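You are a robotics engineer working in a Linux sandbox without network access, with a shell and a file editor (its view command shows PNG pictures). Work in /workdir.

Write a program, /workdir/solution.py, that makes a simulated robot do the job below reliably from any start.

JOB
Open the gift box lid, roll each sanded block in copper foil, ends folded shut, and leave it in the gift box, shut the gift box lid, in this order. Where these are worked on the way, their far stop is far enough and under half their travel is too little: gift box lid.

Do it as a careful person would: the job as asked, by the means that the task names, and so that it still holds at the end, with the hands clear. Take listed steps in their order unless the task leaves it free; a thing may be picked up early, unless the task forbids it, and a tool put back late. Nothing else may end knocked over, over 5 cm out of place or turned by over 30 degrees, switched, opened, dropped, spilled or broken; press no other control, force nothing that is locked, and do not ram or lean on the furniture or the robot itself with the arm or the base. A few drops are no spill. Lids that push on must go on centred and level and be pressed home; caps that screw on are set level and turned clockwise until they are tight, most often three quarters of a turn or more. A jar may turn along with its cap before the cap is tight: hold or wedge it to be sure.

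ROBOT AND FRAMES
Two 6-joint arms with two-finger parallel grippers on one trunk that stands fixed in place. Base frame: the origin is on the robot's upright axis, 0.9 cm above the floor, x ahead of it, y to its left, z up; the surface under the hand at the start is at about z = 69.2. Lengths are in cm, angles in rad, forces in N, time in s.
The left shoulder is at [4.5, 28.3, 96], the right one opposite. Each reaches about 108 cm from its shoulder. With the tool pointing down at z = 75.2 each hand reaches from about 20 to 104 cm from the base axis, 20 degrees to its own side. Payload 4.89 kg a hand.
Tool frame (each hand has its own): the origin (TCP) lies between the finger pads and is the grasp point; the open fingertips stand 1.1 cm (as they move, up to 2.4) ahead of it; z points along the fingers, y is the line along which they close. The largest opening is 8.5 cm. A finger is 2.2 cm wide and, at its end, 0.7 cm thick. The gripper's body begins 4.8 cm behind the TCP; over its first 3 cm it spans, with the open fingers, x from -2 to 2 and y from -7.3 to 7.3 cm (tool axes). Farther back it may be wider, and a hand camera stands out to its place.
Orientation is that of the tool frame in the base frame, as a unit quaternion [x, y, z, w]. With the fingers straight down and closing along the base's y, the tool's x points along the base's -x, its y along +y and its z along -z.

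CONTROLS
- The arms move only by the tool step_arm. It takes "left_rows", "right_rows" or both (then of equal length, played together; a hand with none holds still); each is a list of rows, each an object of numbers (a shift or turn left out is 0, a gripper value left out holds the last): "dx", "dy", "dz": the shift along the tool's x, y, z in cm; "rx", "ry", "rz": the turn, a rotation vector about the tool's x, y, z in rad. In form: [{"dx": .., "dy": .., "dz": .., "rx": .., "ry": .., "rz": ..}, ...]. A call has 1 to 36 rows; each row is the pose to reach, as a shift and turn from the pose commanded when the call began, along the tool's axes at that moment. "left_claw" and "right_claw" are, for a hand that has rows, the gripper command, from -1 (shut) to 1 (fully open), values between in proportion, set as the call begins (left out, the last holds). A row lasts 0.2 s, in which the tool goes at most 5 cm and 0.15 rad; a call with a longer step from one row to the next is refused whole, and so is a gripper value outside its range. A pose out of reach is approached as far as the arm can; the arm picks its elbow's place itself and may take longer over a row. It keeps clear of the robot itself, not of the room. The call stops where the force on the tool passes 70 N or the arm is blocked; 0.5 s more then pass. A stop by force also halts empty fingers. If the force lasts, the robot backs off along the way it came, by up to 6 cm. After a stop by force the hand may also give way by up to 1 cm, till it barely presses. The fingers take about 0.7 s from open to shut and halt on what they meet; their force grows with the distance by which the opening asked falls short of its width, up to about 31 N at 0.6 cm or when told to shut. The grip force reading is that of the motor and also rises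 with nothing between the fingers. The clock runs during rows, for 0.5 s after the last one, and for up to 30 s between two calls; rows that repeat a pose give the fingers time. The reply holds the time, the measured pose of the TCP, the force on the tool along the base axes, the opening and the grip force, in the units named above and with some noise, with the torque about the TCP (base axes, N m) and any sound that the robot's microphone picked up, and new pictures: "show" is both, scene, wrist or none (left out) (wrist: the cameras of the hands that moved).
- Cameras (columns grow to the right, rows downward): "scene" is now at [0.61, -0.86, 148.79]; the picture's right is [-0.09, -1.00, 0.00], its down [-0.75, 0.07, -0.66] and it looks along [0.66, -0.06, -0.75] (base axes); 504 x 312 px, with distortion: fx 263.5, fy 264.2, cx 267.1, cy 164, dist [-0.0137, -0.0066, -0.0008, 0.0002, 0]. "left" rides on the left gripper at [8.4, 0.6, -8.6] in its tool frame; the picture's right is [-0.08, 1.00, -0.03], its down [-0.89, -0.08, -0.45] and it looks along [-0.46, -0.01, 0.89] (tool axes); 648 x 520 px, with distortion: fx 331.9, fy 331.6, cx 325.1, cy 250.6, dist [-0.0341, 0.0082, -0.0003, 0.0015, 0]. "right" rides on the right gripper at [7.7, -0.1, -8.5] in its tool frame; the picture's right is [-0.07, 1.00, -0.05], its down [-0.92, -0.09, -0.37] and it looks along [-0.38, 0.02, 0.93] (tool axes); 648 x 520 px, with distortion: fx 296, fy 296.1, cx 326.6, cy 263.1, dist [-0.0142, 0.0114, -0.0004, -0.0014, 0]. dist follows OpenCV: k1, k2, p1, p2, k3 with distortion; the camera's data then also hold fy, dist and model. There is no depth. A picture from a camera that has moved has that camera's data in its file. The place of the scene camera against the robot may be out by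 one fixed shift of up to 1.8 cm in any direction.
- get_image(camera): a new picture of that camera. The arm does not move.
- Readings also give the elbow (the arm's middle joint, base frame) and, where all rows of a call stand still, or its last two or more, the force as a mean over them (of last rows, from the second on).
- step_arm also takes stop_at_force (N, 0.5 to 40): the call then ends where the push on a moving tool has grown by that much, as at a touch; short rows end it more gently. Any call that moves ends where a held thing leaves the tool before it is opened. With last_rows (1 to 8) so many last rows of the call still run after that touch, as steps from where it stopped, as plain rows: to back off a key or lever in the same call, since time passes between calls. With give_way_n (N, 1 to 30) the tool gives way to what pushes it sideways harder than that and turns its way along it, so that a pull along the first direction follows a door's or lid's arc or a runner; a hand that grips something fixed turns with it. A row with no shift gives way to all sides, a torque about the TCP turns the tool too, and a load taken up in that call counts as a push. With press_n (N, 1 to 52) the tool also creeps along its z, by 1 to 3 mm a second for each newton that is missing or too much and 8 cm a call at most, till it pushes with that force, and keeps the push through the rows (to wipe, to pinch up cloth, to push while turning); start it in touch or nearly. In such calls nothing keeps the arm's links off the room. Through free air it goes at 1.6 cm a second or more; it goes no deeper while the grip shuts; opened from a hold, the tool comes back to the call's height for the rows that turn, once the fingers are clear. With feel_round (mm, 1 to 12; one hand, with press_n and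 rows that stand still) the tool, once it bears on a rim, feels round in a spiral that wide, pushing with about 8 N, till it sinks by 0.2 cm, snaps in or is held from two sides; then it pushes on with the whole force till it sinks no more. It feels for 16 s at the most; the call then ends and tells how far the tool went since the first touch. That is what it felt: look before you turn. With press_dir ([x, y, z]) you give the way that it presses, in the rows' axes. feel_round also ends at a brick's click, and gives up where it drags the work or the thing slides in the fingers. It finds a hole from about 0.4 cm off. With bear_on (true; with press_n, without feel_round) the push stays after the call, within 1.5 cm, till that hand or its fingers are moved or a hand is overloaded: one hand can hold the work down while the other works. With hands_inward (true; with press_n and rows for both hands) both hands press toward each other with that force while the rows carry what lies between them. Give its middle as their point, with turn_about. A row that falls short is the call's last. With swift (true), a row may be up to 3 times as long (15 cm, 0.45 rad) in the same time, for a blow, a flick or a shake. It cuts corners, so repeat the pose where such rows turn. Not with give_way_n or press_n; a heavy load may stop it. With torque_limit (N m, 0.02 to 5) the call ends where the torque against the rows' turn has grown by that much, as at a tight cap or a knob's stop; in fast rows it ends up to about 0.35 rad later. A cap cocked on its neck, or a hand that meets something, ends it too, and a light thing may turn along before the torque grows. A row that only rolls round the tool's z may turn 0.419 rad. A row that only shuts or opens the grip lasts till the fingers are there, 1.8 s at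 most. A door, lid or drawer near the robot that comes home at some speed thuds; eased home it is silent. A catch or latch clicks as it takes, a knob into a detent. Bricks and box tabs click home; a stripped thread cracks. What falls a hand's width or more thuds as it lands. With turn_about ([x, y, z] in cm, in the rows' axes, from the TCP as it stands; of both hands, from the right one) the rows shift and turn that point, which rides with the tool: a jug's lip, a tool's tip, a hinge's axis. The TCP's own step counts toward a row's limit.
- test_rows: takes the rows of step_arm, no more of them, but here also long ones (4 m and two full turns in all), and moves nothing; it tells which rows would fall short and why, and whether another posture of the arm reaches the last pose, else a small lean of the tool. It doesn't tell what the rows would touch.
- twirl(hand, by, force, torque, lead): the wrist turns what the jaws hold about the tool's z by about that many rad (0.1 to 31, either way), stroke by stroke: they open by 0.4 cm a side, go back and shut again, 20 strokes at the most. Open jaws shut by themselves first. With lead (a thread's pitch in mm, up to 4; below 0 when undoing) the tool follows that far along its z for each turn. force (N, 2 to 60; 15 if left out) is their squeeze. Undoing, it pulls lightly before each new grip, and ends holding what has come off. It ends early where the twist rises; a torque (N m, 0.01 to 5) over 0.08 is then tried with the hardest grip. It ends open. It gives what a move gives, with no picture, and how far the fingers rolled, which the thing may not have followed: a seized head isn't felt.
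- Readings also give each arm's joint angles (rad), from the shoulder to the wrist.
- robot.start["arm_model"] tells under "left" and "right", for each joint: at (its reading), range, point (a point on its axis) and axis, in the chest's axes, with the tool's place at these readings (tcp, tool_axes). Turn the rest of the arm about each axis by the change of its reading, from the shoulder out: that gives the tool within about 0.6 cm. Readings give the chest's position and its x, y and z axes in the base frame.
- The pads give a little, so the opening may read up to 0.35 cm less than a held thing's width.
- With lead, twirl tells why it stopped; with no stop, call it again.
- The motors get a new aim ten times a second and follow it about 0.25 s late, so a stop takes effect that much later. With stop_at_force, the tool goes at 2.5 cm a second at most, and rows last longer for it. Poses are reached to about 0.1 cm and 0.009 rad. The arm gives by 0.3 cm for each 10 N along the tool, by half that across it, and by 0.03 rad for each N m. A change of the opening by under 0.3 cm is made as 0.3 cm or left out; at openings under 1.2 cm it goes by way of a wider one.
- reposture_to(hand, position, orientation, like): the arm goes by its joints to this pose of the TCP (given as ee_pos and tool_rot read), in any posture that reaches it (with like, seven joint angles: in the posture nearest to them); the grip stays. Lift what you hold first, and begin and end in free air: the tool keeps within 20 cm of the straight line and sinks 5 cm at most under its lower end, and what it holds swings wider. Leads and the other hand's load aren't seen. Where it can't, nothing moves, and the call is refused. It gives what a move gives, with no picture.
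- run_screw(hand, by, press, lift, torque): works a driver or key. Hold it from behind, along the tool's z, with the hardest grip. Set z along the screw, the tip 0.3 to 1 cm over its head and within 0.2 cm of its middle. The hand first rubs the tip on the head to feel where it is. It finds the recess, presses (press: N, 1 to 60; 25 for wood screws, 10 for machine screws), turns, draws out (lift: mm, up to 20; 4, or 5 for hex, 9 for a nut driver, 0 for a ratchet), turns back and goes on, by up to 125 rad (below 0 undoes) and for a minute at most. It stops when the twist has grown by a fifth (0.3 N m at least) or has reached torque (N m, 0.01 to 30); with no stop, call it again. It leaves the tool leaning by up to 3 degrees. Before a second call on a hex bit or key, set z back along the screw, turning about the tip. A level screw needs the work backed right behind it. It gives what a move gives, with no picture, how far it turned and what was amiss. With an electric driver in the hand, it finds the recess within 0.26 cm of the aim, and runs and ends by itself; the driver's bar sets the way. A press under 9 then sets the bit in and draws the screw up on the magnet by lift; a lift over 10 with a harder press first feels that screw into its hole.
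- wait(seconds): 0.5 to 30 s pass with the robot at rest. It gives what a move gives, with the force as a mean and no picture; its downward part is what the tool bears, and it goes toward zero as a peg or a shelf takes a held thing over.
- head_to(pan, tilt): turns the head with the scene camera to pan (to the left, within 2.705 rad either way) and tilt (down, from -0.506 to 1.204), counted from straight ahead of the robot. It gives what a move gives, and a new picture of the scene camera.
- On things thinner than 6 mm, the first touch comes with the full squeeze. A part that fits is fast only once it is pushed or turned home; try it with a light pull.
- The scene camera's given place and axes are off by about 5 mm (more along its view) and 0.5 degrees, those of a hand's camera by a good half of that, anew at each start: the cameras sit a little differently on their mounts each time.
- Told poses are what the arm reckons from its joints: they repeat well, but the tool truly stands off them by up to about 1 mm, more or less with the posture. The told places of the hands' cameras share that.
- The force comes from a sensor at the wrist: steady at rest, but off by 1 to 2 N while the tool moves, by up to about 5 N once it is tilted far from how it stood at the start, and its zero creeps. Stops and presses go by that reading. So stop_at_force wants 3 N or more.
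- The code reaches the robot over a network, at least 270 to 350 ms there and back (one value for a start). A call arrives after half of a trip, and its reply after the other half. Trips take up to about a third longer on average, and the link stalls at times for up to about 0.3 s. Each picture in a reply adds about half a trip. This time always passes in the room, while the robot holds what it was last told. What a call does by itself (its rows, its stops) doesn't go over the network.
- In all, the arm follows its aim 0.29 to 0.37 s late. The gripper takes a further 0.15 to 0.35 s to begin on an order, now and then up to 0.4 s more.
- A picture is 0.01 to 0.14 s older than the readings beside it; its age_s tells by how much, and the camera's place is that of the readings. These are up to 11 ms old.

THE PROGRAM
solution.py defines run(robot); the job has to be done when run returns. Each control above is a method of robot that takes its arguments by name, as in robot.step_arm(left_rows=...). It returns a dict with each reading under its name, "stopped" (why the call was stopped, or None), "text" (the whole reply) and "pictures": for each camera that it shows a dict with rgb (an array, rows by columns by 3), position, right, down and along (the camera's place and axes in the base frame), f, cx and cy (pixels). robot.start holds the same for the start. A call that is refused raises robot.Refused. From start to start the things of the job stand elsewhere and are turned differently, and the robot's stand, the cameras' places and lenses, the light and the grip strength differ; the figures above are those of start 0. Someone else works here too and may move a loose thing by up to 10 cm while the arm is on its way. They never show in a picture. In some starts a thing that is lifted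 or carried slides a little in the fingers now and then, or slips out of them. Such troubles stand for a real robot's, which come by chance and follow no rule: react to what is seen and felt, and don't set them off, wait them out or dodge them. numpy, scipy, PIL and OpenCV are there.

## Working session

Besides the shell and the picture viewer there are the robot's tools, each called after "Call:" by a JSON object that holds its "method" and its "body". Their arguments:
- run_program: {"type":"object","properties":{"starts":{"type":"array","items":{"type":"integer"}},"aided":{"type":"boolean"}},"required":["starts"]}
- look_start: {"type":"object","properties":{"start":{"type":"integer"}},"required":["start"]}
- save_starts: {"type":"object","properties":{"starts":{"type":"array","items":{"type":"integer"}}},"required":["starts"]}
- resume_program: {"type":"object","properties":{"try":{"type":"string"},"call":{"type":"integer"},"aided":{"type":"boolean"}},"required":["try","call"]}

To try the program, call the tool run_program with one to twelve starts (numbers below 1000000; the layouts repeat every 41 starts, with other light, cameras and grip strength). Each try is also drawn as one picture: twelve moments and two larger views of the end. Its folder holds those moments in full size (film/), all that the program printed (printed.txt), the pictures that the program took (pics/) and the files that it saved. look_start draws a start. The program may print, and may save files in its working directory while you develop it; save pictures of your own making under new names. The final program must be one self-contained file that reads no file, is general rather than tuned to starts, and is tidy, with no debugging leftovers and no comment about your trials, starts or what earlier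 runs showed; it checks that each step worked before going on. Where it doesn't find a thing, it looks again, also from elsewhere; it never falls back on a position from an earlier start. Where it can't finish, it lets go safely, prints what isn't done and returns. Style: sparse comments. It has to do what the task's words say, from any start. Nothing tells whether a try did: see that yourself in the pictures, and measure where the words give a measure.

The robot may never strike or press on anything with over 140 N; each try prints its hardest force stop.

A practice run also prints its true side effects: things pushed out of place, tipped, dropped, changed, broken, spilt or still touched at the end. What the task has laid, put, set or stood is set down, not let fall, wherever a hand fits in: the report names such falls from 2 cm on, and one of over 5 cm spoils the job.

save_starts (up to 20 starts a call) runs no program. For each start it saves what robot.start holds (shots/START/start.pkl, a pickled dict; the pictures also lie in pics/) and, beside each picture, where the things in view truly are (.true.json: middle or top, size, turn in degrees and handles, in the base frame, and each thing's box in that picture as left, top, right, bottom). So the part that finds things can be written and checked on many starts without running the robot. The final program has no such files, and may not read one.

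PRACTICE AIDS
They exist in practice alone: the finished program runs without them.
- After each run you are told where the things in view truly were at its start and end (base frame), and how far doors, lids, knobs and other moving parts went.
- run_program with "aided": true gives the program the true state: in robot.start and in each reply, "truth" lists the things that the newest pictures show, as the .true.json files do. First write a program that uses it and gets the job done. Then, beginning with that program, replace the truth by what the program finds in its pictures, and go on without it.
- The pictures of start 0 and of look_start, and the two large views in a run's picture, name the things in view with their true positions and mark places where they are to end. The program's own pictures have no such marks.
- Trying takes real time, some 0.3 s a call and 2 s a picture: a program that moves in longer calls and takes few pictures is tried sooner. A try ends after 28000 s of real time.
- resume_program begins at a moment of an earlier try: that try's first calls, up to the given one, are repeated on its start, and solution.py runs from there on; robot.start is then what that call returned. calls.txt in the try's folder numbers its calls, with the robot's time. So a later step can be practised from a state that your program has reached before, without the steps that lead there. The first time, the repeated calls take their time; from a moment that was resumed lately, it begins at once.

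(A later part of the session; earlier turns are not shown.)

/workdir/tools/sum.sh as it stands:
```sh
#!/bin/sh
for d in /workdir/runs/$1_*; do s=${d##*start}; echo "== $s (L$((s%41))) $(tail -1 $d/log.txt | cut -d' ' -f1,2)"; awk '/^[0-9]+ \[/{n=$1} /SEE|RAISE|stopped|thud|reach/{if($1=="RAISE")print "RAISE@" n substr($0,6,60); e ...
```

```bash
cd /workdir && wc -l src/*.py && ls runs | tail -30
```

```text
  305 src/a_motion.py
  365 src/b_sight.py
  239 src/c_box.py
  319 src/d_wrap.py
  160 src/e_main.py
 1388 total
076_start50
076_start70
076_start9
076_start91
077_start4920
077_start4921
077_start4923
077_start4924
077_start4926
077_start4927
077_start4929
077_start4935
077_start4944
077_start4955
077_start4957
077_start4958
078_start4920
079_start4920
080_start0
080_start1
080_start10
080_start12
080_start15
080_start2
080_start33
080_start36
080_start37
080_start4
080_start40
080_start9
```

```bash
cd /workdir && tools/sum.sh 080 2>&1 | head -200
```

```text
== 0 (L0) SEE flap
box11l off4.4 st0 f0.00 lid-0.0;box12l st0 f0.00 lid-0.0;flap 0.0;take [0. 0.] 0.0 q 0 0 w 2.48;DROP (0, 0.6) False;RAISE@63 the block has slipped out;tube18l off2.1 [13.1 19.3] ERR[2.4 23.4 -0.2];take [0.1 0.6] -0.03 q -0.1 0 w 2.48;tube19l [3.3 19.];barel 0.0;barer 0.0;tube22l [2.7 12.5];flap 0.47;flap 0.14;
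== 1 (L1) SEE flap
box11r off1.9 st0 f0.00 lid-0.0;box12l st0 f0.00 lid-0.0;flap 0.0;take [0. 0.] 0.0 q 0 0 w 2.68;DROP (1, 0.5) False;RAISE@64 the block has slipped out;tube18l off2.1 [13.2 18.7] ERR[2.1 23.2 0.1];take [0.2 0.2] 0.01 q -0.2 0 w 2.68;tube19l [3.6 19.1] ERR[-0. -0.6 0.5];barel 0.0;barer 0.03;tube22l off0.7 [2.8 15.9] ERR[0. -0.7 -0.1];flap 0.35;flap 0.13;
== 10 (L10) SEE flap
box11l off4.4 st0 f0.00 lid-0.0;box12l st0 f0.00 lid-0.0;flap 0.0;take [0. 0.] 0.0 q 0 0 w 2.84;DROP (5, 0.5) False;RAISE@69 the block has slipped out;tube18r off1.5 [12.1 20.2] ERR[2.1 -23.6 -0.2];take [0.2 -0.3] -0.02 q 0.4 0 w 2.45;RAISE@79 the block has slipped out;tube19r off0.8 [11.6 18.9] ERR[0.2 -23.8 -2.7];take [-1.3 0.4] -0.27 q 0.5 1 w 1.76;tube20l [3. 13.] ERR[0.3 0.3 -0.8];barel 0.03;barer 0.02;tube23l off1.7 [7.1 13.5] ERR[-1.6 0. 0.1];flap 0.0;flap 0.0;
== 12 (L12) SEE flap
box11l off3.2 st0 f0.00 lid-0.0;box12r st0 f0.00 lid-0.0;flap 0.0;take [0. 0.] 0.0 q 0 0 w 2.83;DROP (6, 0.15) False;RAISE@69 the block has slipped out;tube18r off1.9 [10.3 21.] ERR[2.4 -23.2 -1.3];take [1.5 0.2] -0.13 q 1.1 1 w 1.85;tube19r [5. 18.1] ERR[-0.4 0.2 0.];106 [286] fold_end stopped in row 1 (left hand): the held thing left the tool; the commanded pose is now the m;barel 0.04;barer 0.04;tube22r [3.9 13.7] ERR[0.2 -0.1 0.5];flap 0.01;flap 0.0;
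== 15 (L15) SEE flap
box12r off4.9 st0 f0.00 lid-0.0;box13r st0 f0.00 lid-0.0;flap 0.0;take [0. 0.] 0.0 q 0 0 w 2.5;DROP (6, 0.85) False;RAISE@71 the block has slipped out;tube19l off0.8 [10.4 20.6] ERR[0.9 23.2 0.7];78 [216] clasp stopped in row 1 (right hand): the held thing left the tool; the commanded pose is now the meas;take [0.2 0.1] 0.06 q 1.2 1 w 1.72;tube20l [4. 18.7] ERR[0.4 0.4 0.2];barel 0.0;barer 0.0;tube23r [2.8 12.6];flap 0.16;flap 0.22;
== 2 (L2) SEE flap
box12l off6.0 st0 f0.00 lid-0.0;flap 0.0;take [0. 0.] 0.0 q 0 0 w 2.48;DROP (3, 0.5) False;RAISE@61 the block has slipped out;tube18l off1.5 [12.5 19.2] ERR[1.8 -23.7 -1.1];take [-0.3 -0.2] -0.1 q 0.2 0 w 2.48;tube19l [3.6 19.3] ERR[-0.2 -0.5 -0.3];barel 0.0;barer 0.0;tube22l off0.7 [2.9 13.4] ERR[-0.1 0.5 -0.];flap 0.38;flap 0.27;
== 33 (L33) SEE flap
box11r off1.4 st0 f0.00 lid-0.0;box12r st0 f0.00 lid-0.0;flap 0.0;take [0. 0.] -0.0 q 0 0 w 2.69;DROP (4, 0) False;RAISE@67 the block has slipped out;tube18l off1.7 [11.9 19.4] ERR[1.5 24.4 4.3];take [0.2 -0.5] 0.43 q 0.4 1 w 1.92;82 [210] clasp stopped in row 1 (left hand): the held thing left the tool; the commanded pose is now the measu;tube19l off2.0 [5.8 18.4] ERR[1.4 -0.4 -0.3];barel 0.02;124 [311] fold_end stopped in row 1 (right hand): the held thing left the tool; the commanded pose is now the ;barer 0.0;tube22l [4.4 13.5] ERR[-0.1 -0.1 1.4];flap 0.41;flap 0.0;
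== 36 (L36) SEE flap
box11l off3.8 st0 f0.00 lid-0.0;box12l st0 f0.00 lid-0.0;flap 0.0;take [0. 0.] -0.0 q 0 0 w 2.64;DROP (8, 0.5) False;RAISE@71 the block has slipped out;tube18r off0.8 [9.5 21.6] ERR[-2. 0.2 -1.5];take [0.6 -0.1] 0.24 q 1.5 1 w 1.8;tube19r off1.2 [5.5 17.3] ERR[-0.7 0.9 -0.3];barel 0.08;119 [308] fold_end stopped in row 1 (left hand): the held thing left the tool; the commanded pose is now the m;barel 0.1;142 [355] fold_end stopped in row 1 (right hand): the held thing left the tool; the commanded pose is now the ;barer 0.75;barer 0.49;180 [429] bare_end stopped in row 5 (left hand): the held thing left the tool; the commanded pose is now the m;barer 0.42;184 [435] shut_end stopped in row 2 (left hand): the held thing left the tool; the commanded pose is now the m;tube25r off1.1 [4.6 12.9] ERR[-0. -0. -2.3];flap 0.0;flap 0.0;
== 37 (L37) SEE flap
box12l off4.5 st0 f0.00 lid-0.0;box13l st0 f0.00 lid-0.0;flap 0.0;take [0. 0.] 0.0 q 0 0 w 2.48;DROP (11, 0.5) True;tube19r off0.9 [4.6 18.6] ERR[0.8 0.1 -0.2];barel 0.09;barel 0.04;barer 0.07;barer 0.13;tube24l [3.2 11.9] ERR[-0.3 -0. 0.2];flap 0.22;flap 0.01;
== 4 (L4) SEE flap
box11l off2.0 st0 f0.00 lid-0.0;box12l st0 f0.00 lid-0.0;flap 0.0;take [0. 0.] 0.0 q 0 0 w 2.68;DROP (10, 0) False;RAISE@73 the block has slipped out;tube18r off1.9 [8.3 20.1] ERR[0.9 -0.5 -0.6];take [-1.1 -0.1] -0.27 q 2.1 2 w 2.76;tube19r [4.4 18.9] ERR[-0.4 -0.6 -0.3];103 [275] fold_end stopped in row 4 (left hand): the held thing left the tool; the commanded pose is now the m;barel 0.0;barer 0.03;tube22r [2.9 13.3] ERR[0. -0.3 0.3];flap 0.07;flap 0.01;
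== 40 (L40) SEE flap
box11l off1.5 st0 f0.00 lid-0.0;flap 0.0;take [0. 0.] 0.0 q 0 0 w 2.67;DROP (9, 0.15) False;RAISE@65 the block has slipped out;tube17l [6. 20.4] ERR[1.2 -0.4 -0.3];take [2. -0.4] -0.05 q 3.1 4 w 2.76;tube18l off1.1 [5. 19.] ERR[1.1 -0.2 -0.];86 [217] fold_end stopped in row 4 (left hand): the held thing left the tool; the commanded pose is now the me;barel 0.0;barer 0.0;tube21l [3.2 13.9] ERR[-0. -0.6 0.2];flap 0.03;flap 0.15;
== 9 (L9) 
box11l off3.5 st0 f0.00 lid-0.0;box12l st0 f0.00 lid-0.0;flap 0.0;take [0. 0.] 0.0 q 0 0 w 2.83;DROP (7, 0) False;RAISE@71 the block has slipped out;tube18l off1.2 [9.4 21.4] ERR[-2.4 0.5 -0.3];take [1.2 -0.3] 0.31 q 1.5 1 w 2.0;tube19r off0.7 [4.4 18.3] ERR[-0.4 1.1 1.6];barel 0.0;barer 0.59;barer 0.58;barer 0.59;RAISE@171 a thing is not found any more;RAISE@171 CRASH Traceback (most recent call last):;
```

```bash
cd /workdir && cat src/a_motion.py
```

```text
"""Opens the gift box, rolls each block in a sheet of foil, packs it and shuts the box."""
import contextlib
import itertools

import cv2
import numpy as np
from scipy import ndimage
from scipy.optimize import minimize
from scipy.spatial.transform import Rotation

X, Y, UP = np.eye(3)
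QUARTER = np.pi / 2
WIDE = 8.5
PAD = np.array([1.1, 0.5])  # half section of the shut fingertips
CLEAR = 13.0                # travel height over the table


class Trouble(Exception):
    """A step did not work."""


# ---------------------------------------------------------------- geometry

def unit(v):
    return np.asarray(v, float) / np.linalg.norm(v)


def turn(axis, angle):
    return Rotation.from_rotvec(np.asarray(axis, float) * angle).as_matrix()


def wrapped(angle, period=2 * np.pi):
    return (angle + period / 2) % period - period / 2


def heading(v):
    return np.arctan2(v[1], v[0])


def steps(first, last, count):
    return np.linspace(first, last, count + 1)[1:]


class Pose:
    def __init__(self, p=(0, 0, 0), R=np.eye(3)):
        self.p, self.R = np.array(p, float), R

    def __mul__(self, other):
        return Pose(self.p + self.R @ other.p, self.R @ other.R)

    def __add__(self, shift):
        return Pose(self.p + shift, self.R)

    def inverse(self):
        return Pose(-self.p @ self.R, self.R.T)

    def to_base(self, points):
        return np.asarray(points) @ self.R.T + self.p

    def to_own(self, points):
        return (np.asarray(points) - self.p) @ self.R

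    def back(self, distance):
        return self + self.R[:, 2] * -distance

    def toward(self, other, share):
        twist = Rotation.from_matrix(self.R.T @ other.R).as_rotvec()
        return Pose(self.p + (other.p - self.p) * share, self.R @ turn(twist, share))

    def distance(self, other):
        return np.linalg.norm(self.p - other.p) + 10 * Rotation.from_matrix(self.R.T @ other.R).magnitude()

    @property
    def yaw(self):
        return heading(self.R[:, 0])


def level(p, yaw):
    return Pose(p, turn(UP, yaw))


def aim(along, camera):
    """Tool axes with the fingers along one direction and the camera toward another."""
    z = unit(along)
    x = unit(camera - z * (camera @ z))
    return np.column_stack([x, np.cross(z, x), z])


def leaning(side, outward, forward=0.0):
    """Tool axes with the camera toward +-y, tilted out to that side and then forward."""
    return turn(Y, forward) @ aim(-UP - Y * side * np.tan(outward), Y * side)


def tip(opening=0.0):
    """How far the fingertips stand ahead of the TCP."""
    return np.sqrt(5.75 ** 2 - (opening / 2 - 0.55) ** 2) - 3.3


def fingertip(point, R, facing=-UP):
    """Pose in which the shut fingertips meet a surface at this point."""
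    corner = PAD * np.clip(20 * (facing @ R)[:2], -1, 1)
    return Pose(point - R @ [*corner, tip()], R)


def outside(points, pose, low, high):
    """Least level distance of points from a rectangle, negative within it."""
    own = pose.to_own(points)[..., :2]
    over = np.maximum(np.subtract(low, own), own - high)
    return (np.linalg.norm(np.maximum(over, 0), axis=-1) + np.minimum(over.max(-1), 0)).min()


def inside(points, polygon):
    """Least level distance of points from a polygon's rim, negative outside it."""
    return min(cv2.pointPolygonTest(np.float32(polygon), (float(x), float(y)), True) for x, y, _ in points)


# ---------------------------------------------------------------- arms

class Arm:
    def __init__(self, rig, name, side):
        self.rig, self.name, self.side = rig, name, side
        start = rig.robot.start
        model = start["arm_model"][name]
        joints, across = np.array(model["point"]), unit(model["axis"][1])
        links = np.linalg.norm(np.cross(np.diff(joints[[1, 3, 4]], axis=0), across), axis=1)
        hand = model["tcp"] - joints[5]
        self.shoulder = joints[0] + start["chest position"]
        self.offset = (joints[5] - joints[0]) @ across
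        self.length = links.sum()
        self.wrist = abs(hand @ model["axis"][5])
        self.hand = hand @ model["tool_axes"][2]
        self.read(start)
        self.goal, self.grip = self.pose, WIDE

    def read(self, reply):
        axes = Rotation.from_quat(reply[self.name + "_tool_rot"]).as_matrix()
        self.pose = Pose(reply[self.name + "_ee_pos"], axes)
        self.force = np.array(reply[self.name + "_force"])
        self.opening = reply[self.name + "_gripper_width"]
        self.squeeze = reply[self.name + "_grip_force"]
        self.loaded = self.squeeze > 2 and self.opening > 1.2

    def posture(self, pose):
        """Wrist roll at this pose, and the least room left to any limit (about cm)."""
        centre = pose.back(self.hand).p - self.shoulder
        swing = heading(centre) - np.arcsin(np.clip(self.offset / np.hypot(*centre[:2]), -1, 1))
        across = np.array([-np.sin(swing), np.cos(swing), 0])
        link = np.cross(pose.R[:, 2], across)
        forearm_end = centre - unit(link) * self.wrist - across * self.offset
        roll = np.arctan2(link @ pose.R[:, 1], -link @ pose.R[:, 0])
        height = min(centre[2], forearm_end[2]) + self.shoulder[2] - self.rig.table
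        off_body = min(np.hypot(*centre[:2]) - 27, max(forearm_end[0] - 15, forearm_end[2] + 7))
        return roll, min(self.length - 0.5 - np.linalg.norm(forearm_end), 2 * (height - 7.5), off_body,
                         30 * (3.0 - abs(roll)), 30 * (np.linalg.norm(link) - 0.3))

    def room(self, *poses):
        return min(self.posture(pose)[1] for pose in poses)

    def swing(self, first, last):
        """Poses from one to another that keep the wrist roll within its range."""
        roll = self.posture(last)[0] - self.posture(first)[0]
        unrolled = last * level((0, 0, 0), -roll)
        return [first.toward(unrolled, s) * level((0, 0, 0), roll * s) for s in steps(0, 1, 4)]

    def above(self, pose, height):
        """The pose raised to a height over the table, or as near to it as the arm gets."""
        rise = max(0, self.rig.table + height - pose.p[2])
        while rise > 2 and self.room(pose + UP * rise) < min(0, self.room(pose)):
            rise -= 2
        return pose + UP * rise

    def route(self, target, height=CLEAR):
        """Up, across at a safe height and more slowly down to the target."""
        first, last = self.above(self.goal, height), self.above(target, height)
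        sinking = steps(0, 1, int(last.distance(target) / 3) + 1)
        return [first, *self.swing(first, last), *(last.toward(target, s) for s in sinking)]

    def rows(self, way, speed):
        """Splits a way into rows. A number in it stands for so many rows at rest."""
        poses = [self.goal]
        for target in way:
            last = poses[-1]
            if isinstance(target, int):
                poses += [last] * target
                continue
            angle = Rotation.from_matrix(last.R.T @ target.R).magnitude()
            count = int(np.ceil(max(np.linalg.norm(target.p - last.p) / speed, angle / 0.14) - 1e-3))
            poses += [last.toward(target, s) for s in steps(0, 1, count)]
        return poses[1:] or poses

    def move(self, *way, grip=None, **options):
        return self.rig.move({self: way}, {self: grip}, **options)

    def travel(self, target, height=CLEAR, grip=None):
        """Goes to the target while the other arm makes way."""
        other = self.rig.other(self)
        ways = {self: self.route(target, height)}
        limit = max(other.side * pose.p[1] for pose in (target, target.back(self.hand))) + 24
        nearest = min(other.side * pose.p[1] for pose in (other.goal, other.goal.back(self.hand)))
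        if nearest < limit - 1:
            spot = np.clip(other.goal.p[0], 48, 60), other.side * max(limit, 22), self.rig.table + height + 4
            ways[other] = other.route(Pose(spot, leaning(other.side, 0)), height)
            ways[self].insert(1, min(int((limit - nearest) / 3), 8))
        self.rig.move(ways, {self: grip})

    def touch(self, direction, depth, force=3.0):
        """Creeps along a direction and tells whether something was met."""
        return bool(self.move(self.goal + direction * depth, speed=0.12, stop_at_force=force))

    def clasp(self, width):
        """Closes bit by bit till it holds lightly, since foil does not bear a hard grip."""
        for grip in np.arange(width - 0.3, 0.9, -0.32):
            self.move(grip=grip)
            if self.squeeze > 6:
                break

    def press(self, force):
        self.move(8, press_n=force, bear_on=True, press_dir=(-UP @ self.goal.R).tolist())

    def ease_off(self):
        self.move(self.goal + UP * 6, speed=0.8)
        self.goal = self.pose


class Rig:
    def __init__(self, robot):
        self.robot = robot
        self.table = 69.5  # rough, till it has been felt
        self.clicks = 0
        self.carrier = None  # a hand whose loss of its load ends any move
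        self.arms = self.left, self.right = Arm(self, "left", 1), Arm(self, "right", -1)

    def other(self, arm):
        return self.right if arm is self.left else self.left

    def nearer(self, point):
        return self.left if point[1] > 0 else self.right

    def move(self, ways, grips=None, speed=4.5, **options):
        """Plays the arms' ways together. Returns the reason of a stop that was asked for."""
        poses = {arm: arm.rows(way, speed) for arm, way in ways.items()}
        count = max(map(len, poses.values()))
        poses = {arm: way + way[-1:] * (count - len(way)) for arm, way in poses.items()}
        done = halts = 0
        while done < count:
            parts = {arm: way[done:done + 36] for arm, way in poses.items()}
            stopped = self.step(parts, grips or {}, options)
            if self.carrier and not self.carrier.loaded:
                raise Trouble("the block has slipped out")
            if not stopped:
                done += 36
            elif "left the tool" in stopped and halts < 4:
                # Foil that slips off a finger ends the call too; the grip is checked later on.
                halts += 1
                done += int(np.argmin(sum(np.array([pose.distance(arm.goal) for pose in part])
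                                          for arm, part in parts.items())))
                self.move({arm: [way[done]] for arm, way in poses.items()}, grips, speed)
            elif "stop_at_force" in options and "limit" not in stopped:
                return stopped
            else:
                raise Trouble(stopped)
        return None

    def step(self, parts, grips, options):
        call = dict(options)
        for arm, part in parts.items():
            own = [arm.goal.inverse() * pose for pose in part]
            values = [[*pose.p, *Rotation.from_matrix(pose.R).as_rotvec()] for pose in own]
            call[arm.name + "_rows"] = [dict(zip(("dx", "dy", "dz", "rx", "ry", "rz"), map(float, row)))
                                        for row in values]
            if grips.get(arm) is not None:
                arm.grip = grips[arm]
                call[arm.name + "_claw"] = float(np.clip(2 * arm.grip / WIDE - 1, -1, 1))
        try:
            reply = self.robot.step_arm(**call)
        except self.robot.Refused as refusal:
            raise Trouble(str(refusal)) from refusal
        for arm in self.arms:
            arm.read(reply)
        self.clicks += "click" in reply["text"]
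        short = [arm for arm, part in parts.items()
                 if arm.name + " hand out of reach" in reply["text"] and arm.pose.distance(part[-1]) > 1.5]
        for arm, part in parts.items():
            # Rows are relative, so the reckoned goal is drawn to the reading after each long free move.
            free = arm.goal.distance(part[-1]) > 5 and np.linalg.norm(arm.force) < 7
            arm.goal = part[-1].toward(arm.pose, 1 if reply["stopped"] or arm in short else 0.7 * free)
        if short and not reply["stopped"]:
            raise Trouble("a pose is out of reach")
        return reply["stopped"]

    def both(self, way_of, grip=None, **options):
        return self.move({arm: way_of(arm) for arm in self.arms}, dict.fromkeys(self.arms, grip), **options)

    def withdraw(self):
        """Sets down what the hands hold, lets go and lifts them clear."""
        self.carrier = None
        for arm in self.arms:
            with contextlib.suppress(Trouble):
                if arm.loaded:
                    arm.move(arm.goal + UP * (self.table + tip() - arm.goal.p[2]), speed=0.4, stop_at_force=6)
            with contextlib.suppress(Trouble):
                free = arm.goal.back(3)
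                arm.move(3, free, arm.above(free, 20), speed=2.5, grip=arm.opening + 1.2 * (0.1 < arm.opening < 4.5))
```

```bash
cd /workdir && cat src/b_sight.py
```

```text
# ---------------------------------------------------------------- sight

BLOCK_SHAPE = 0.216  # width to length
BLOCK_HEIGHT = 1.8
# Box frame: origin under its middle, x toward the hinge, z up.
HALF = (6.68, 9.92)
HINGE = np.array([6.9, 0, 4.67])
LID_DEPTH, LID_LENGTH, LID_TRAVEL = 1.3, 13.7, 3.05
TAB_SIDE = 6.1
SLUMPED = 1.08  # tilt at which the box rests on its fallen lid
HEEL = 4.0      # how far the origin of a tipped box lies beyond the edge that it stands on
# The ways the box can rest, as its tilt and the lid's angle.
SHUT, AJAR, OPEN, *TIPPED = STATES = (0, 0), (0, 0.05), (0, LID_TRAVEL), (1.5, 0.04), (SLUMPED, 2.11)


class Thing:
    """A block, sheet or parcel on the table, with its long side along its own y."""

    def __init__(self, pose, size):
        self.pose, self.size = pose, np.array(size, float)

    def distance(self, point):
        return np.hypot(*(self.pose.p - point)[:2])

    def outline(self):
        s = np.linspace(-0.5, 0.5, 9)
        rim = [(a, b, 0) for a in s for b in s if max(abs(a), abs(b)) == 0.5]
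        return self.pose.to_base(rim * self.size)


class Box(Thing):
    def __init__(self, pose, state, view):
        super().__init__(pose, (2 * HALF[0], 2 * HALF[1], 2))
        self.state, self.filled = state, view.covered(self)


def grid(middle, half, step):
    s = np.arange(-half, half + step / 2, step)
    return middle + np.stack(np.meshgrid(s, s, [0], indexing="ij"), -1)[:, :, 0]


def about(point, angle):
    return Pose(point, turn(Y, angle)) * Pose(-point)


def wireframe(state):
    """Points on the lines of the clear box that show up bluish: its rims and the grooves in floor and lid."""
    def ring(x, y, z):
        along_x = [(a, b, z) for a in np.linspace(1 - x, x - 1, 9) for b in (-y, y)]
        return np.array(along_x + [(a, b, z) for a in (-x, x) for b in np.linspace(1 - y, y - 1, 14)])

    tilt, angle = state
    lid = np.vstack([ring(5.12, 8.26, 5.5), ring(6.88, 10.15, 4.85)][:2 if angle > 1 else 1])
    base = np.vstack([ring(6.77, 10.07, 4.65), ring(6.35, 9.68, 0.2), ring(5.33, 8.69, 0)])
    wires = np.vstack([base, about(HINGE, angle).to_base(lid)])
    return (wires - X * (HALF[0] - 0.35)) @ turn(Y, tilt).T - X * HEEL if tilt else wires


class View:
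    """A picture of the table round a point, with its hues taken relative to the cloth."""

    def __init__(self, picture, point, shift=0.0):
        self.picture, self.point = picture, point
        self.camera = Pose(picture["position"], np.column_stack([picture[k] for k in ("right", "down", "along")]))
        self.camera += shift
        self.drop = self.camera.p[2] - point[2]
        rgb = cv2.GaussianBlur(np.float32(picture["rgb"]), (0, 0), 0.7)
        r, g, b = np.log(rgb + 6).transpose(2, 0, 1)
        tones = np.stack([g, r - g, b - (r + g) / 2])
        burnt = cv2.GaussianBlur(np.float32(rgb.max(2) > 250), (0, 0), 1.5)
        seen = np.array([self.sample(tone, grid(point, 25, 0.7)).ravel() for tone in (*tones, burnt)])
        pale = seen[:, (seen[0] > 0) & (abs(seen[1:3]) < 0.25).all(0)]
        white = np.percentile(pale[0], 75)
        cloth = pale[:, pale[0] > white - 0.35]
        self.glare = cloth[3].mean()
        # Burnt-out parts of the picture lose the camera's colour cast.
        least, most = np.percentile(cloth[3], (15, 85))
        sound, bleached = (np.median(cloth[1:3, part], axis=1)[:, None, None]
                           for part in (cloth[3] <= least, cloth[3] >= most))
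        self.light = light = g - white
        self.red, self.blue = red, blue = tones[1:] - sound * (1 - burnt) - bleached * burnt
        self.copper = (red > 0.27) & (red > -0.45 * blue)
        self.wood = (blue < np.interp(self.drop, (30, 75), (-0.17, -0.1))) & (red < -0.42 * blue) & (light > -1.5)
        self.cloth = (abs(red) < 0.07) & (abs(blue - 0.06) < 0.14) & (light > -0.8)
        self.tint = np.where(self.cloth, blue, 0) * (1 - burnt)

    def pixels(self, points):
        own = self.camera.to_own(points)
        x, y = own[..., 0] / own[..., 2], own[..., 1] / own[..., 2]
        k1, k2, p1, p2, _ = self.picture["dist"]
        r = np.minimum(x * x + y * y, 2.5)
        gain = 1 + k1 * r + k2 * r * r + 2 * (p1 * y + p2 * x)
        return np.stack([self.picture["fy"] * (y * gain + p1 * r) + self.picture["cy"],
                         self.picture["f"] * (x * gain + p2 * r) + self.picture["cx"]])

    def sample(self, image, points):
        return ndimage.map_coordinates(np.asarray(image, np.float32), self.pixels(points), order=1)

    def things(self, mask, height, least, most):
        """The patches of a mask, as cuboids of this height, whose width and length lie within bounds."""
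        drop = self.drop
        points = grid(self.point + UP * height, 0.9 * drop, drop / 350)
        plan = cv2.morphologyEx(np.uint8(self.sample(mask, points) > 0.5), cv2.MORPH_OPEN, np.ones((5, 5)))
        found = []
        for contour in cv2.findContours(plan, cv2.RETR_EXTERNAL, cv2.CHAIN_APPROX_NONE)[0]:
            rim = points[contour[:, 0, 1], contour[:, 0, 0]]
            _, sides, angle = cv2.minAreaRect(np.float32(rim[:, :2]))
            yaw = wrapped(np.radians(angle) + QUARTER * (sides[0] > sides[1]), np.pi)
            frame = level(self.camera.p - UP * drop, yaw)
            own = frame.to_own(rim)[:, :2]
            # A side that faces the camera shows down to its lower edge.
            low, high = own.min(0), own.max(0)
            low, high = np.maximum(low, low * drop / (drop - height)), np.minimum(high, high * drop / (drop - height))
            if all(least < high - low) and all(high - low < most):
                found.append(Thing(frame * Pose((*(low + high) / 2, 0)), (*high - low, height)))
        return found

    def sheets(self):
        return self.things(self.copper, 0.1, (14.5, 16.5), (19.5, 21.5))

    def blocks(self):
        found = self.things(self.wood, BLOCK_HEIGHT, (1.2, 9.5), (4.8, 15.5))
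        for block in found:
            width, length, _ = block.size
            sides = BLOCK_SHAPE * length, length, BLOCK_HEIGHT
            block.size[:] = sides if width > 0.88 * sides[0] else sides[::-1]
        return found

    def rolls(self):
        """Partly wrapped blocks, with the foil that still lies before them."""
        return self.things(self.copper, 0.6, (2, 15), (16, 24))

    def parcels(self):
        return self.things(self.copper, 2.0, (1.5, 10), (8, 24))

    def covered(self, thing):
        """The share of a thing's top that shows foil."""
        return self.sample(self.copper, thing.pose.to_base(grid(UP, 0.45, 0.05) * thing.size)).mean()

    def lines(self):
        """How much each pixel looks like a line of the box."""
        lines = cv2.morphologyEx(self.tint, cv2.MORPH_TOPHAT, np.ones((13, 13)))
        lines = np.minimum((lines - np.median(lines[self.cloth])) / 0.05, 1) - 0.15
        return np.float32(lines * ndimage.binary_erosion(self.cloth, iterations=2))

    def match(self, lines, wires, yaws):
        """The level pose near the point in which the wires best lie on the lines, after how well they do."""
        step, half, middle = 0.2, 40, self.point + UP * HINGE[2]
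        plan = np.pad(cv2.GaussianBlur(self.sample(lines, grid(middle, half, step)), (0, 0), 1.2), 1)
        shifts, corner, options = np.arange(-13, 13.1, 0.5), middle - self.camera.p - (half, half, 0), []
        for yaw in yaws:
            rays = level(self.point, yaw).to_base(wires) - self.camera.p
            cells = ((rays[:, :2, None] + shifts) * corner[2] / rays[:, 2:, None] - corner[:2, None]) / step
            cells = np.clip(cells + 1.5, 0, len(plan) - 1).astype(int)
            scores = plan[cells[:, 0, :, None], cells[:, 1, None, :]].sum(0)
            options.append((scores.max(), *shifts[[*np.unravel_index(scores.argmax(), scores.shape)]], 0, yaw))

        def misfit(v):
            return 20 * v[2] ** 4 - self.sample(lines, level(self.point + v[:3], v[3]).to_base(wires)).sum()

        guess = np.array(max(options)[1:])
        simplex = [guess, *guess + np.diag((0.2, 0.2, 0.3, 0.03))]
        fit = minimize(misfit, guess, method="Nelder-Mead", tol=0.005, options={"initial_simplex": simplex})
        return -fit.fun, level(self.point + (*fit.x[:2], 0), fit.x[3])

    def tabs(self, box):
        """How clearly the lid's two tabs show at the front of a box in this pose."""
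        spots = np.array(list(itertools.product([-7.15], (-6.3, -5.9, -5.5, 5.5, 5.9, 6.3), (3.4, 4, 4.6))))
        tints = [self.sample(self.tint, box.to_base(spots + Y * aside)).mean() for aside in (-1.8, 0, 1.8)]
        return tints[1] - (tints[0] + tints[2]) / 2

    def boxes(self):
        lines, yaws, fits = self.lines(), np.linspace(-QUARTER, QUARTER, 40), []
        for state, doubt in zip(STATES, (0, 0, 0, 5, 22)):
            for turns in (yaws / 4 - 0.33, yaws / 4 + 0.33) if state in TIPPED else (yaws, yaws + np.pi):
                score, pose = self.match(lines, wireframe(state), turns)
                fits.append((score - doubt, pose, state))
        score, pose, state = max(fits, key=lambda fit: fit[0])
        if state in (SHUT, AJAR):
            pose = max(pose, pose * level((0, 0, 0), np.pi), key=self.tabs)
        return [Box(pose, state, self)] if score > 40 else []

    def table_top(self):
        """The corners of the cloth."""
        points = grid(self.point, 65, 0.5)
        cloth = self.sample(self.cloth & (self.light > -0.45), points) > 0.9
        depth = ndimage.distance_transform_edt(ndimage.binary_fill_holes(ndimage.binary_closing(cloth, iterations=4)))
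        radius = 0.7 * depth.max()
        body = points[ndimage.distance_transform_edt(depth < radius) <= radius]
        frame = level(self.point, np.radians(cv2.minAreaRect(np.float32(body[:, :2]))[2]))
        (x0, y0, _), (x1, y1, _) = np.percentile(frame.to_own(body), (0.3, 99.7), axis=0)
        return frame.to_base([(x0, y0, 0), (x1, y0, 0), (x1, y1, 0), (x0, y1, 0)])[:, :2]

    def bluish_places(self, top):
        """Where on the table the box may be, the likeliest place first."""
        points = grid(self.point + UP * 3, 65, 0.5)
        corners = np.int32((top - points[0, 0, :2]) / 0.5)
        within = cv2.fillPoly(np.zeros(points.shape[:2], np.uint8), [corners], 1).T
        bare = (ndimage.binary_erosion(self.sample(self.cloth, points) > 0.9, iterations=3)
                & ndimage.binary_erosion(within, iterations=12))
        tint = self.sample(self.tint, points) * bare
        near, far = (ndimage.gaussian_filter(tint, size) / (ndimage.gaussian_filter(1.0 * bare, size) + 1e-6)
                     for size in (2.5, 20))
        tint = np.where(bare, near - far, 1)
        bluish = ndimage.gaussian_filter(np.minimum(ndimage.white_tophat(tint, 45), 0.1) * bare, 10)
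        peaks = (bluish == ndimage.maximum_filter(bluish, 25)) & (bluish > 0)
        return list(points[peaks][np.argsort(-bluish[peaks])][:5])


def nearest(things, point, reach=np.inf):
    return sorted((thing for thing in things if thing.distance(point) < reach), key=lambda thing: thing.distance(point))


class Eye:
    def __init__(self, rig):
        self.rig = rig
        self.mount = {arm: np.zeros(3) for arm in rig.arms}
        self.glare = dict.fromkeys(rig.arms, 0)
        self.top = None

    def picture(self, camera):
        return self.rig.robot.get_image(camera=camera)["pictures"][camera]

    def overview(self, pan=None):
        """A view from the head; given a pan, with the hands out of the way."""
        if pan is not None:
            self.rig.both(lambda arm: arm.route(Pose((42, 38 * arm.side, self.rig.table + 30), aim(-UP, -X))))
            self.rig.robot.head_to(pan=pan, tilt=0.85)
        return View(self.picture("scene"), np.array([70, 0, self.rig.table]))

    def look(self, point, distance, yaw=0.0, arms=None):
        """A view from the hand that is best placed for it and not dazzled."""
        options = []
        for arm, lean in itertools.product(arms or self.rig.arms, (0, 0.25, 0.5, 0.75, 1)):
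            pose = Pose(point, turn(Y, -lean) @ turn(UP, yaw) @ aim(-UP, -X)).back(distance)
            cost = 20 * (lean + max(0, 1 - arm.room(pose))) + 0.2 * arm.goal.distance(pose)
            options.append((cost + 100 * self.glare[arm] - 0.5 * arm.side * point[1], arm, pose))
        _, arm, pose = min(options, key=lambda option: option[0])
        if arm.goal.distance(pose) > 4 or arm.opening < WIDE - 1:
            arm.travel(pose, grip=WIDE)
        return self.view(arm, point)

    def view(self, arm, point):
        view = View(self.picture(arm.name), point, arm.pose.R @ self.mount[arm])
        self.glare[arm] = view.glare
        return view

    def on_top(self, things):
        return [thing for thing in things if inside([thing.pose.p], self.top) > 1]

    def spread(self):
        """Points from which the hands see the whole table."""
        a, b, _, d = self.top
        return [self.on_table(a + (b - a) * s + (d - a) * t) for s in (0.5, 0.22, 0.78) for t in (0.5, 0.22, 0.78)]

    def survey(self):
        """Finds the table's height and the things on it."""
        views = []
        for pan in (None, 0.0, 0.35, -0.35):
            view = self.overview(pan)
            self.top = view.table_top()
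            sheets, blocks = self.on_top(view.sheets()), self.on_top(view.blocks())
            views.append((sheets, blocks, self.top, view))
            if len(sheets) == len(blocks) > 1:
                break
        sheets, blocks, self.top, view = max(views, key=lambda seen: (len(seen[0]), len(seen[1])))
        if not sheets:
            raise Trouble("the foil is not found")
        places = view.bluish_places(self.top)
        self.feel_table(max(sheets, key=lambda sheet: sheet.pose.p[1]))
        for arm in self.rig.arms:
            self.calibrate(arm, max(sheets, key=lambda sheet: arm.side * sheet.pose.p[1]))
        rough, sheets = sheets[0], [self.find_sheet(sheet) for sheet in sheets]
        self.top += (sheets[0].pose.p - rough.pose.p)[:2]
        self.complete(sheets, blocks)
        return sheets, [self.find_block(block.pose) for block in blocks], self.find(View.boxes, places, 22)

    def complete(self, sheets, blocks):
        """Adds what the head has missed."""
        for point in self.spread():
            if len(sheets) == len(blocks) > 1:
                return
            view = self.look(point, 28)
            for known, seen in ((sheets, view.sheets()), (blocks, view.blocks())):
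                known += [thing for thing in self.on_top(seen) if not nearest(known, thing.pose.p, 5)]
        if not blocks:
            raise Trouble("the blocks are not found")

    def feel_table(self, sheet):
        arm = self.rig.nearer(sheet.pose.p)
        arm.travel(fingertip(sheet.pose.p + UP * 3, leaning(arm.side, 0)), grip=0)
        if not arm.touch(-UP, 6):
            raise Trouble("the table is not met")
        self.rig.table = arm.pose.p[2] - tip() + 0.05

    def on_table(self, point):
        return np.array([*point[:2], self.rig.table])

    def calibrate(self, arm, sheet):
        """Finds where a hand's camera truly sits, from views of one sheet that have to agree."""
        middle = self.on_table(sheet.pose.p)
        rows = [np.eye(5, 6) * 0.05]
        for yaw, aside in ((-arm.side * QUARTER, 0), (0, 6 * arm.side), (0, -6 * arm.side)):
            view = self.look(middle + sheet.pose.R[:, 1] * aside, 21, sheet.pose.yaw + yaw, [arm])
            for seen in nearest(view.sheets(), middle, 8):
                middle = seen.pose.p if len(rows) == 1 else middle
                ray = seen.pose.p - view.camera.p
                effect = np.c_[np.eye(2), -ray[:2] / ray[2]] @ arm.pose.R
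                rows.append(np.c_[effect, np.eye(2), (middle - seen.pose.p)[:2]])
        rows = np.vstack(rows)
        mount = np.linalg.lstsq(rows[:, :5], rows[:, 5], rcond=None)[0][:3]
        if np.linalg.norm(mount) < 1.8:
            self.mount[arm] = mount

    def lookouts(self, kind, places):
        """The places close up, then from higher up and from the sides, then what the head sees, then all over."""
        for rise, aside in ((0, 0), (12, 0), (4, 9), (4, -9)):
            yield from ((place + Y * aside, rise) for place in places[:None if not rise else 1])
        view = self.overview(0.0)
        if kind is View.boxes:
            yield from ((place, 4) for place in (*view.bluish_places(self.top), *self.spread()))
        else:
            yield from ((thing.pose.p, 0) for thing in nearest(self.on_top(kind(view)), places[0]))

    def find(self, kind, places, distance=18):
        """Searches till a thing of this kind is seen close up and in the middle of the view."""
        for point, rise in self.lookouts(kind, places):
            for _ in range(3):
                seen = nearest(kind(self.look(self.on_table(point), distance + rise)), point, 13)
                if not seen:
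                    break
                if not rise and seen[0].distance(point) < 4.5:
                    return seen[0]
                point, rise = seen[0].pose.p, 0
        raise Trouble("a thing is not found any more")

    def find_box(self, *poses):
        return self.find(View.boxes, [pose.p for pose in poses], 22)

    def find_block(self, *poses):
        return self.find(View.blocks, [pose.p for pose in poses])

    def find_sheet(self, sheet):
        return self.find_foil(View.sheets, sheet)

    def find_foil(self, kind, foil):
        """Foil that touches other foil has no outline of its own; it then only has to cover its place."""
        def seen(view):
            found = kind(view)
            return [foil] if not nearest(found, foil.pose.p, 13) and view.covered(foil) > 0.9 else found

        return self.find(seen, [foil.pose.p])

    def foil_at(self, pose, size):
        return self.look(self.on_table(pose.p), 18).covered(Thing(pose, size))

    def bare_end(self, arm, parcel):
        """The share of the block's end that shows wood to a hand that looks along the parcel."""
        end = parcel.pose * Pose(Y * arm.side * parcel.size[1] / 2)
        arm.move(end * Pose((0, 4.5 * arm.side, 5), leaning(arm.side, 0.6)), grip=WIDE)
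        view = self.view(arm, end.p)
        face = grid(Y / 2, 0.45, 0.03)[..., [0, 2, 1]] * parcel.size
        return view.sample(view.wood, end.to_base(face)).mean()
```

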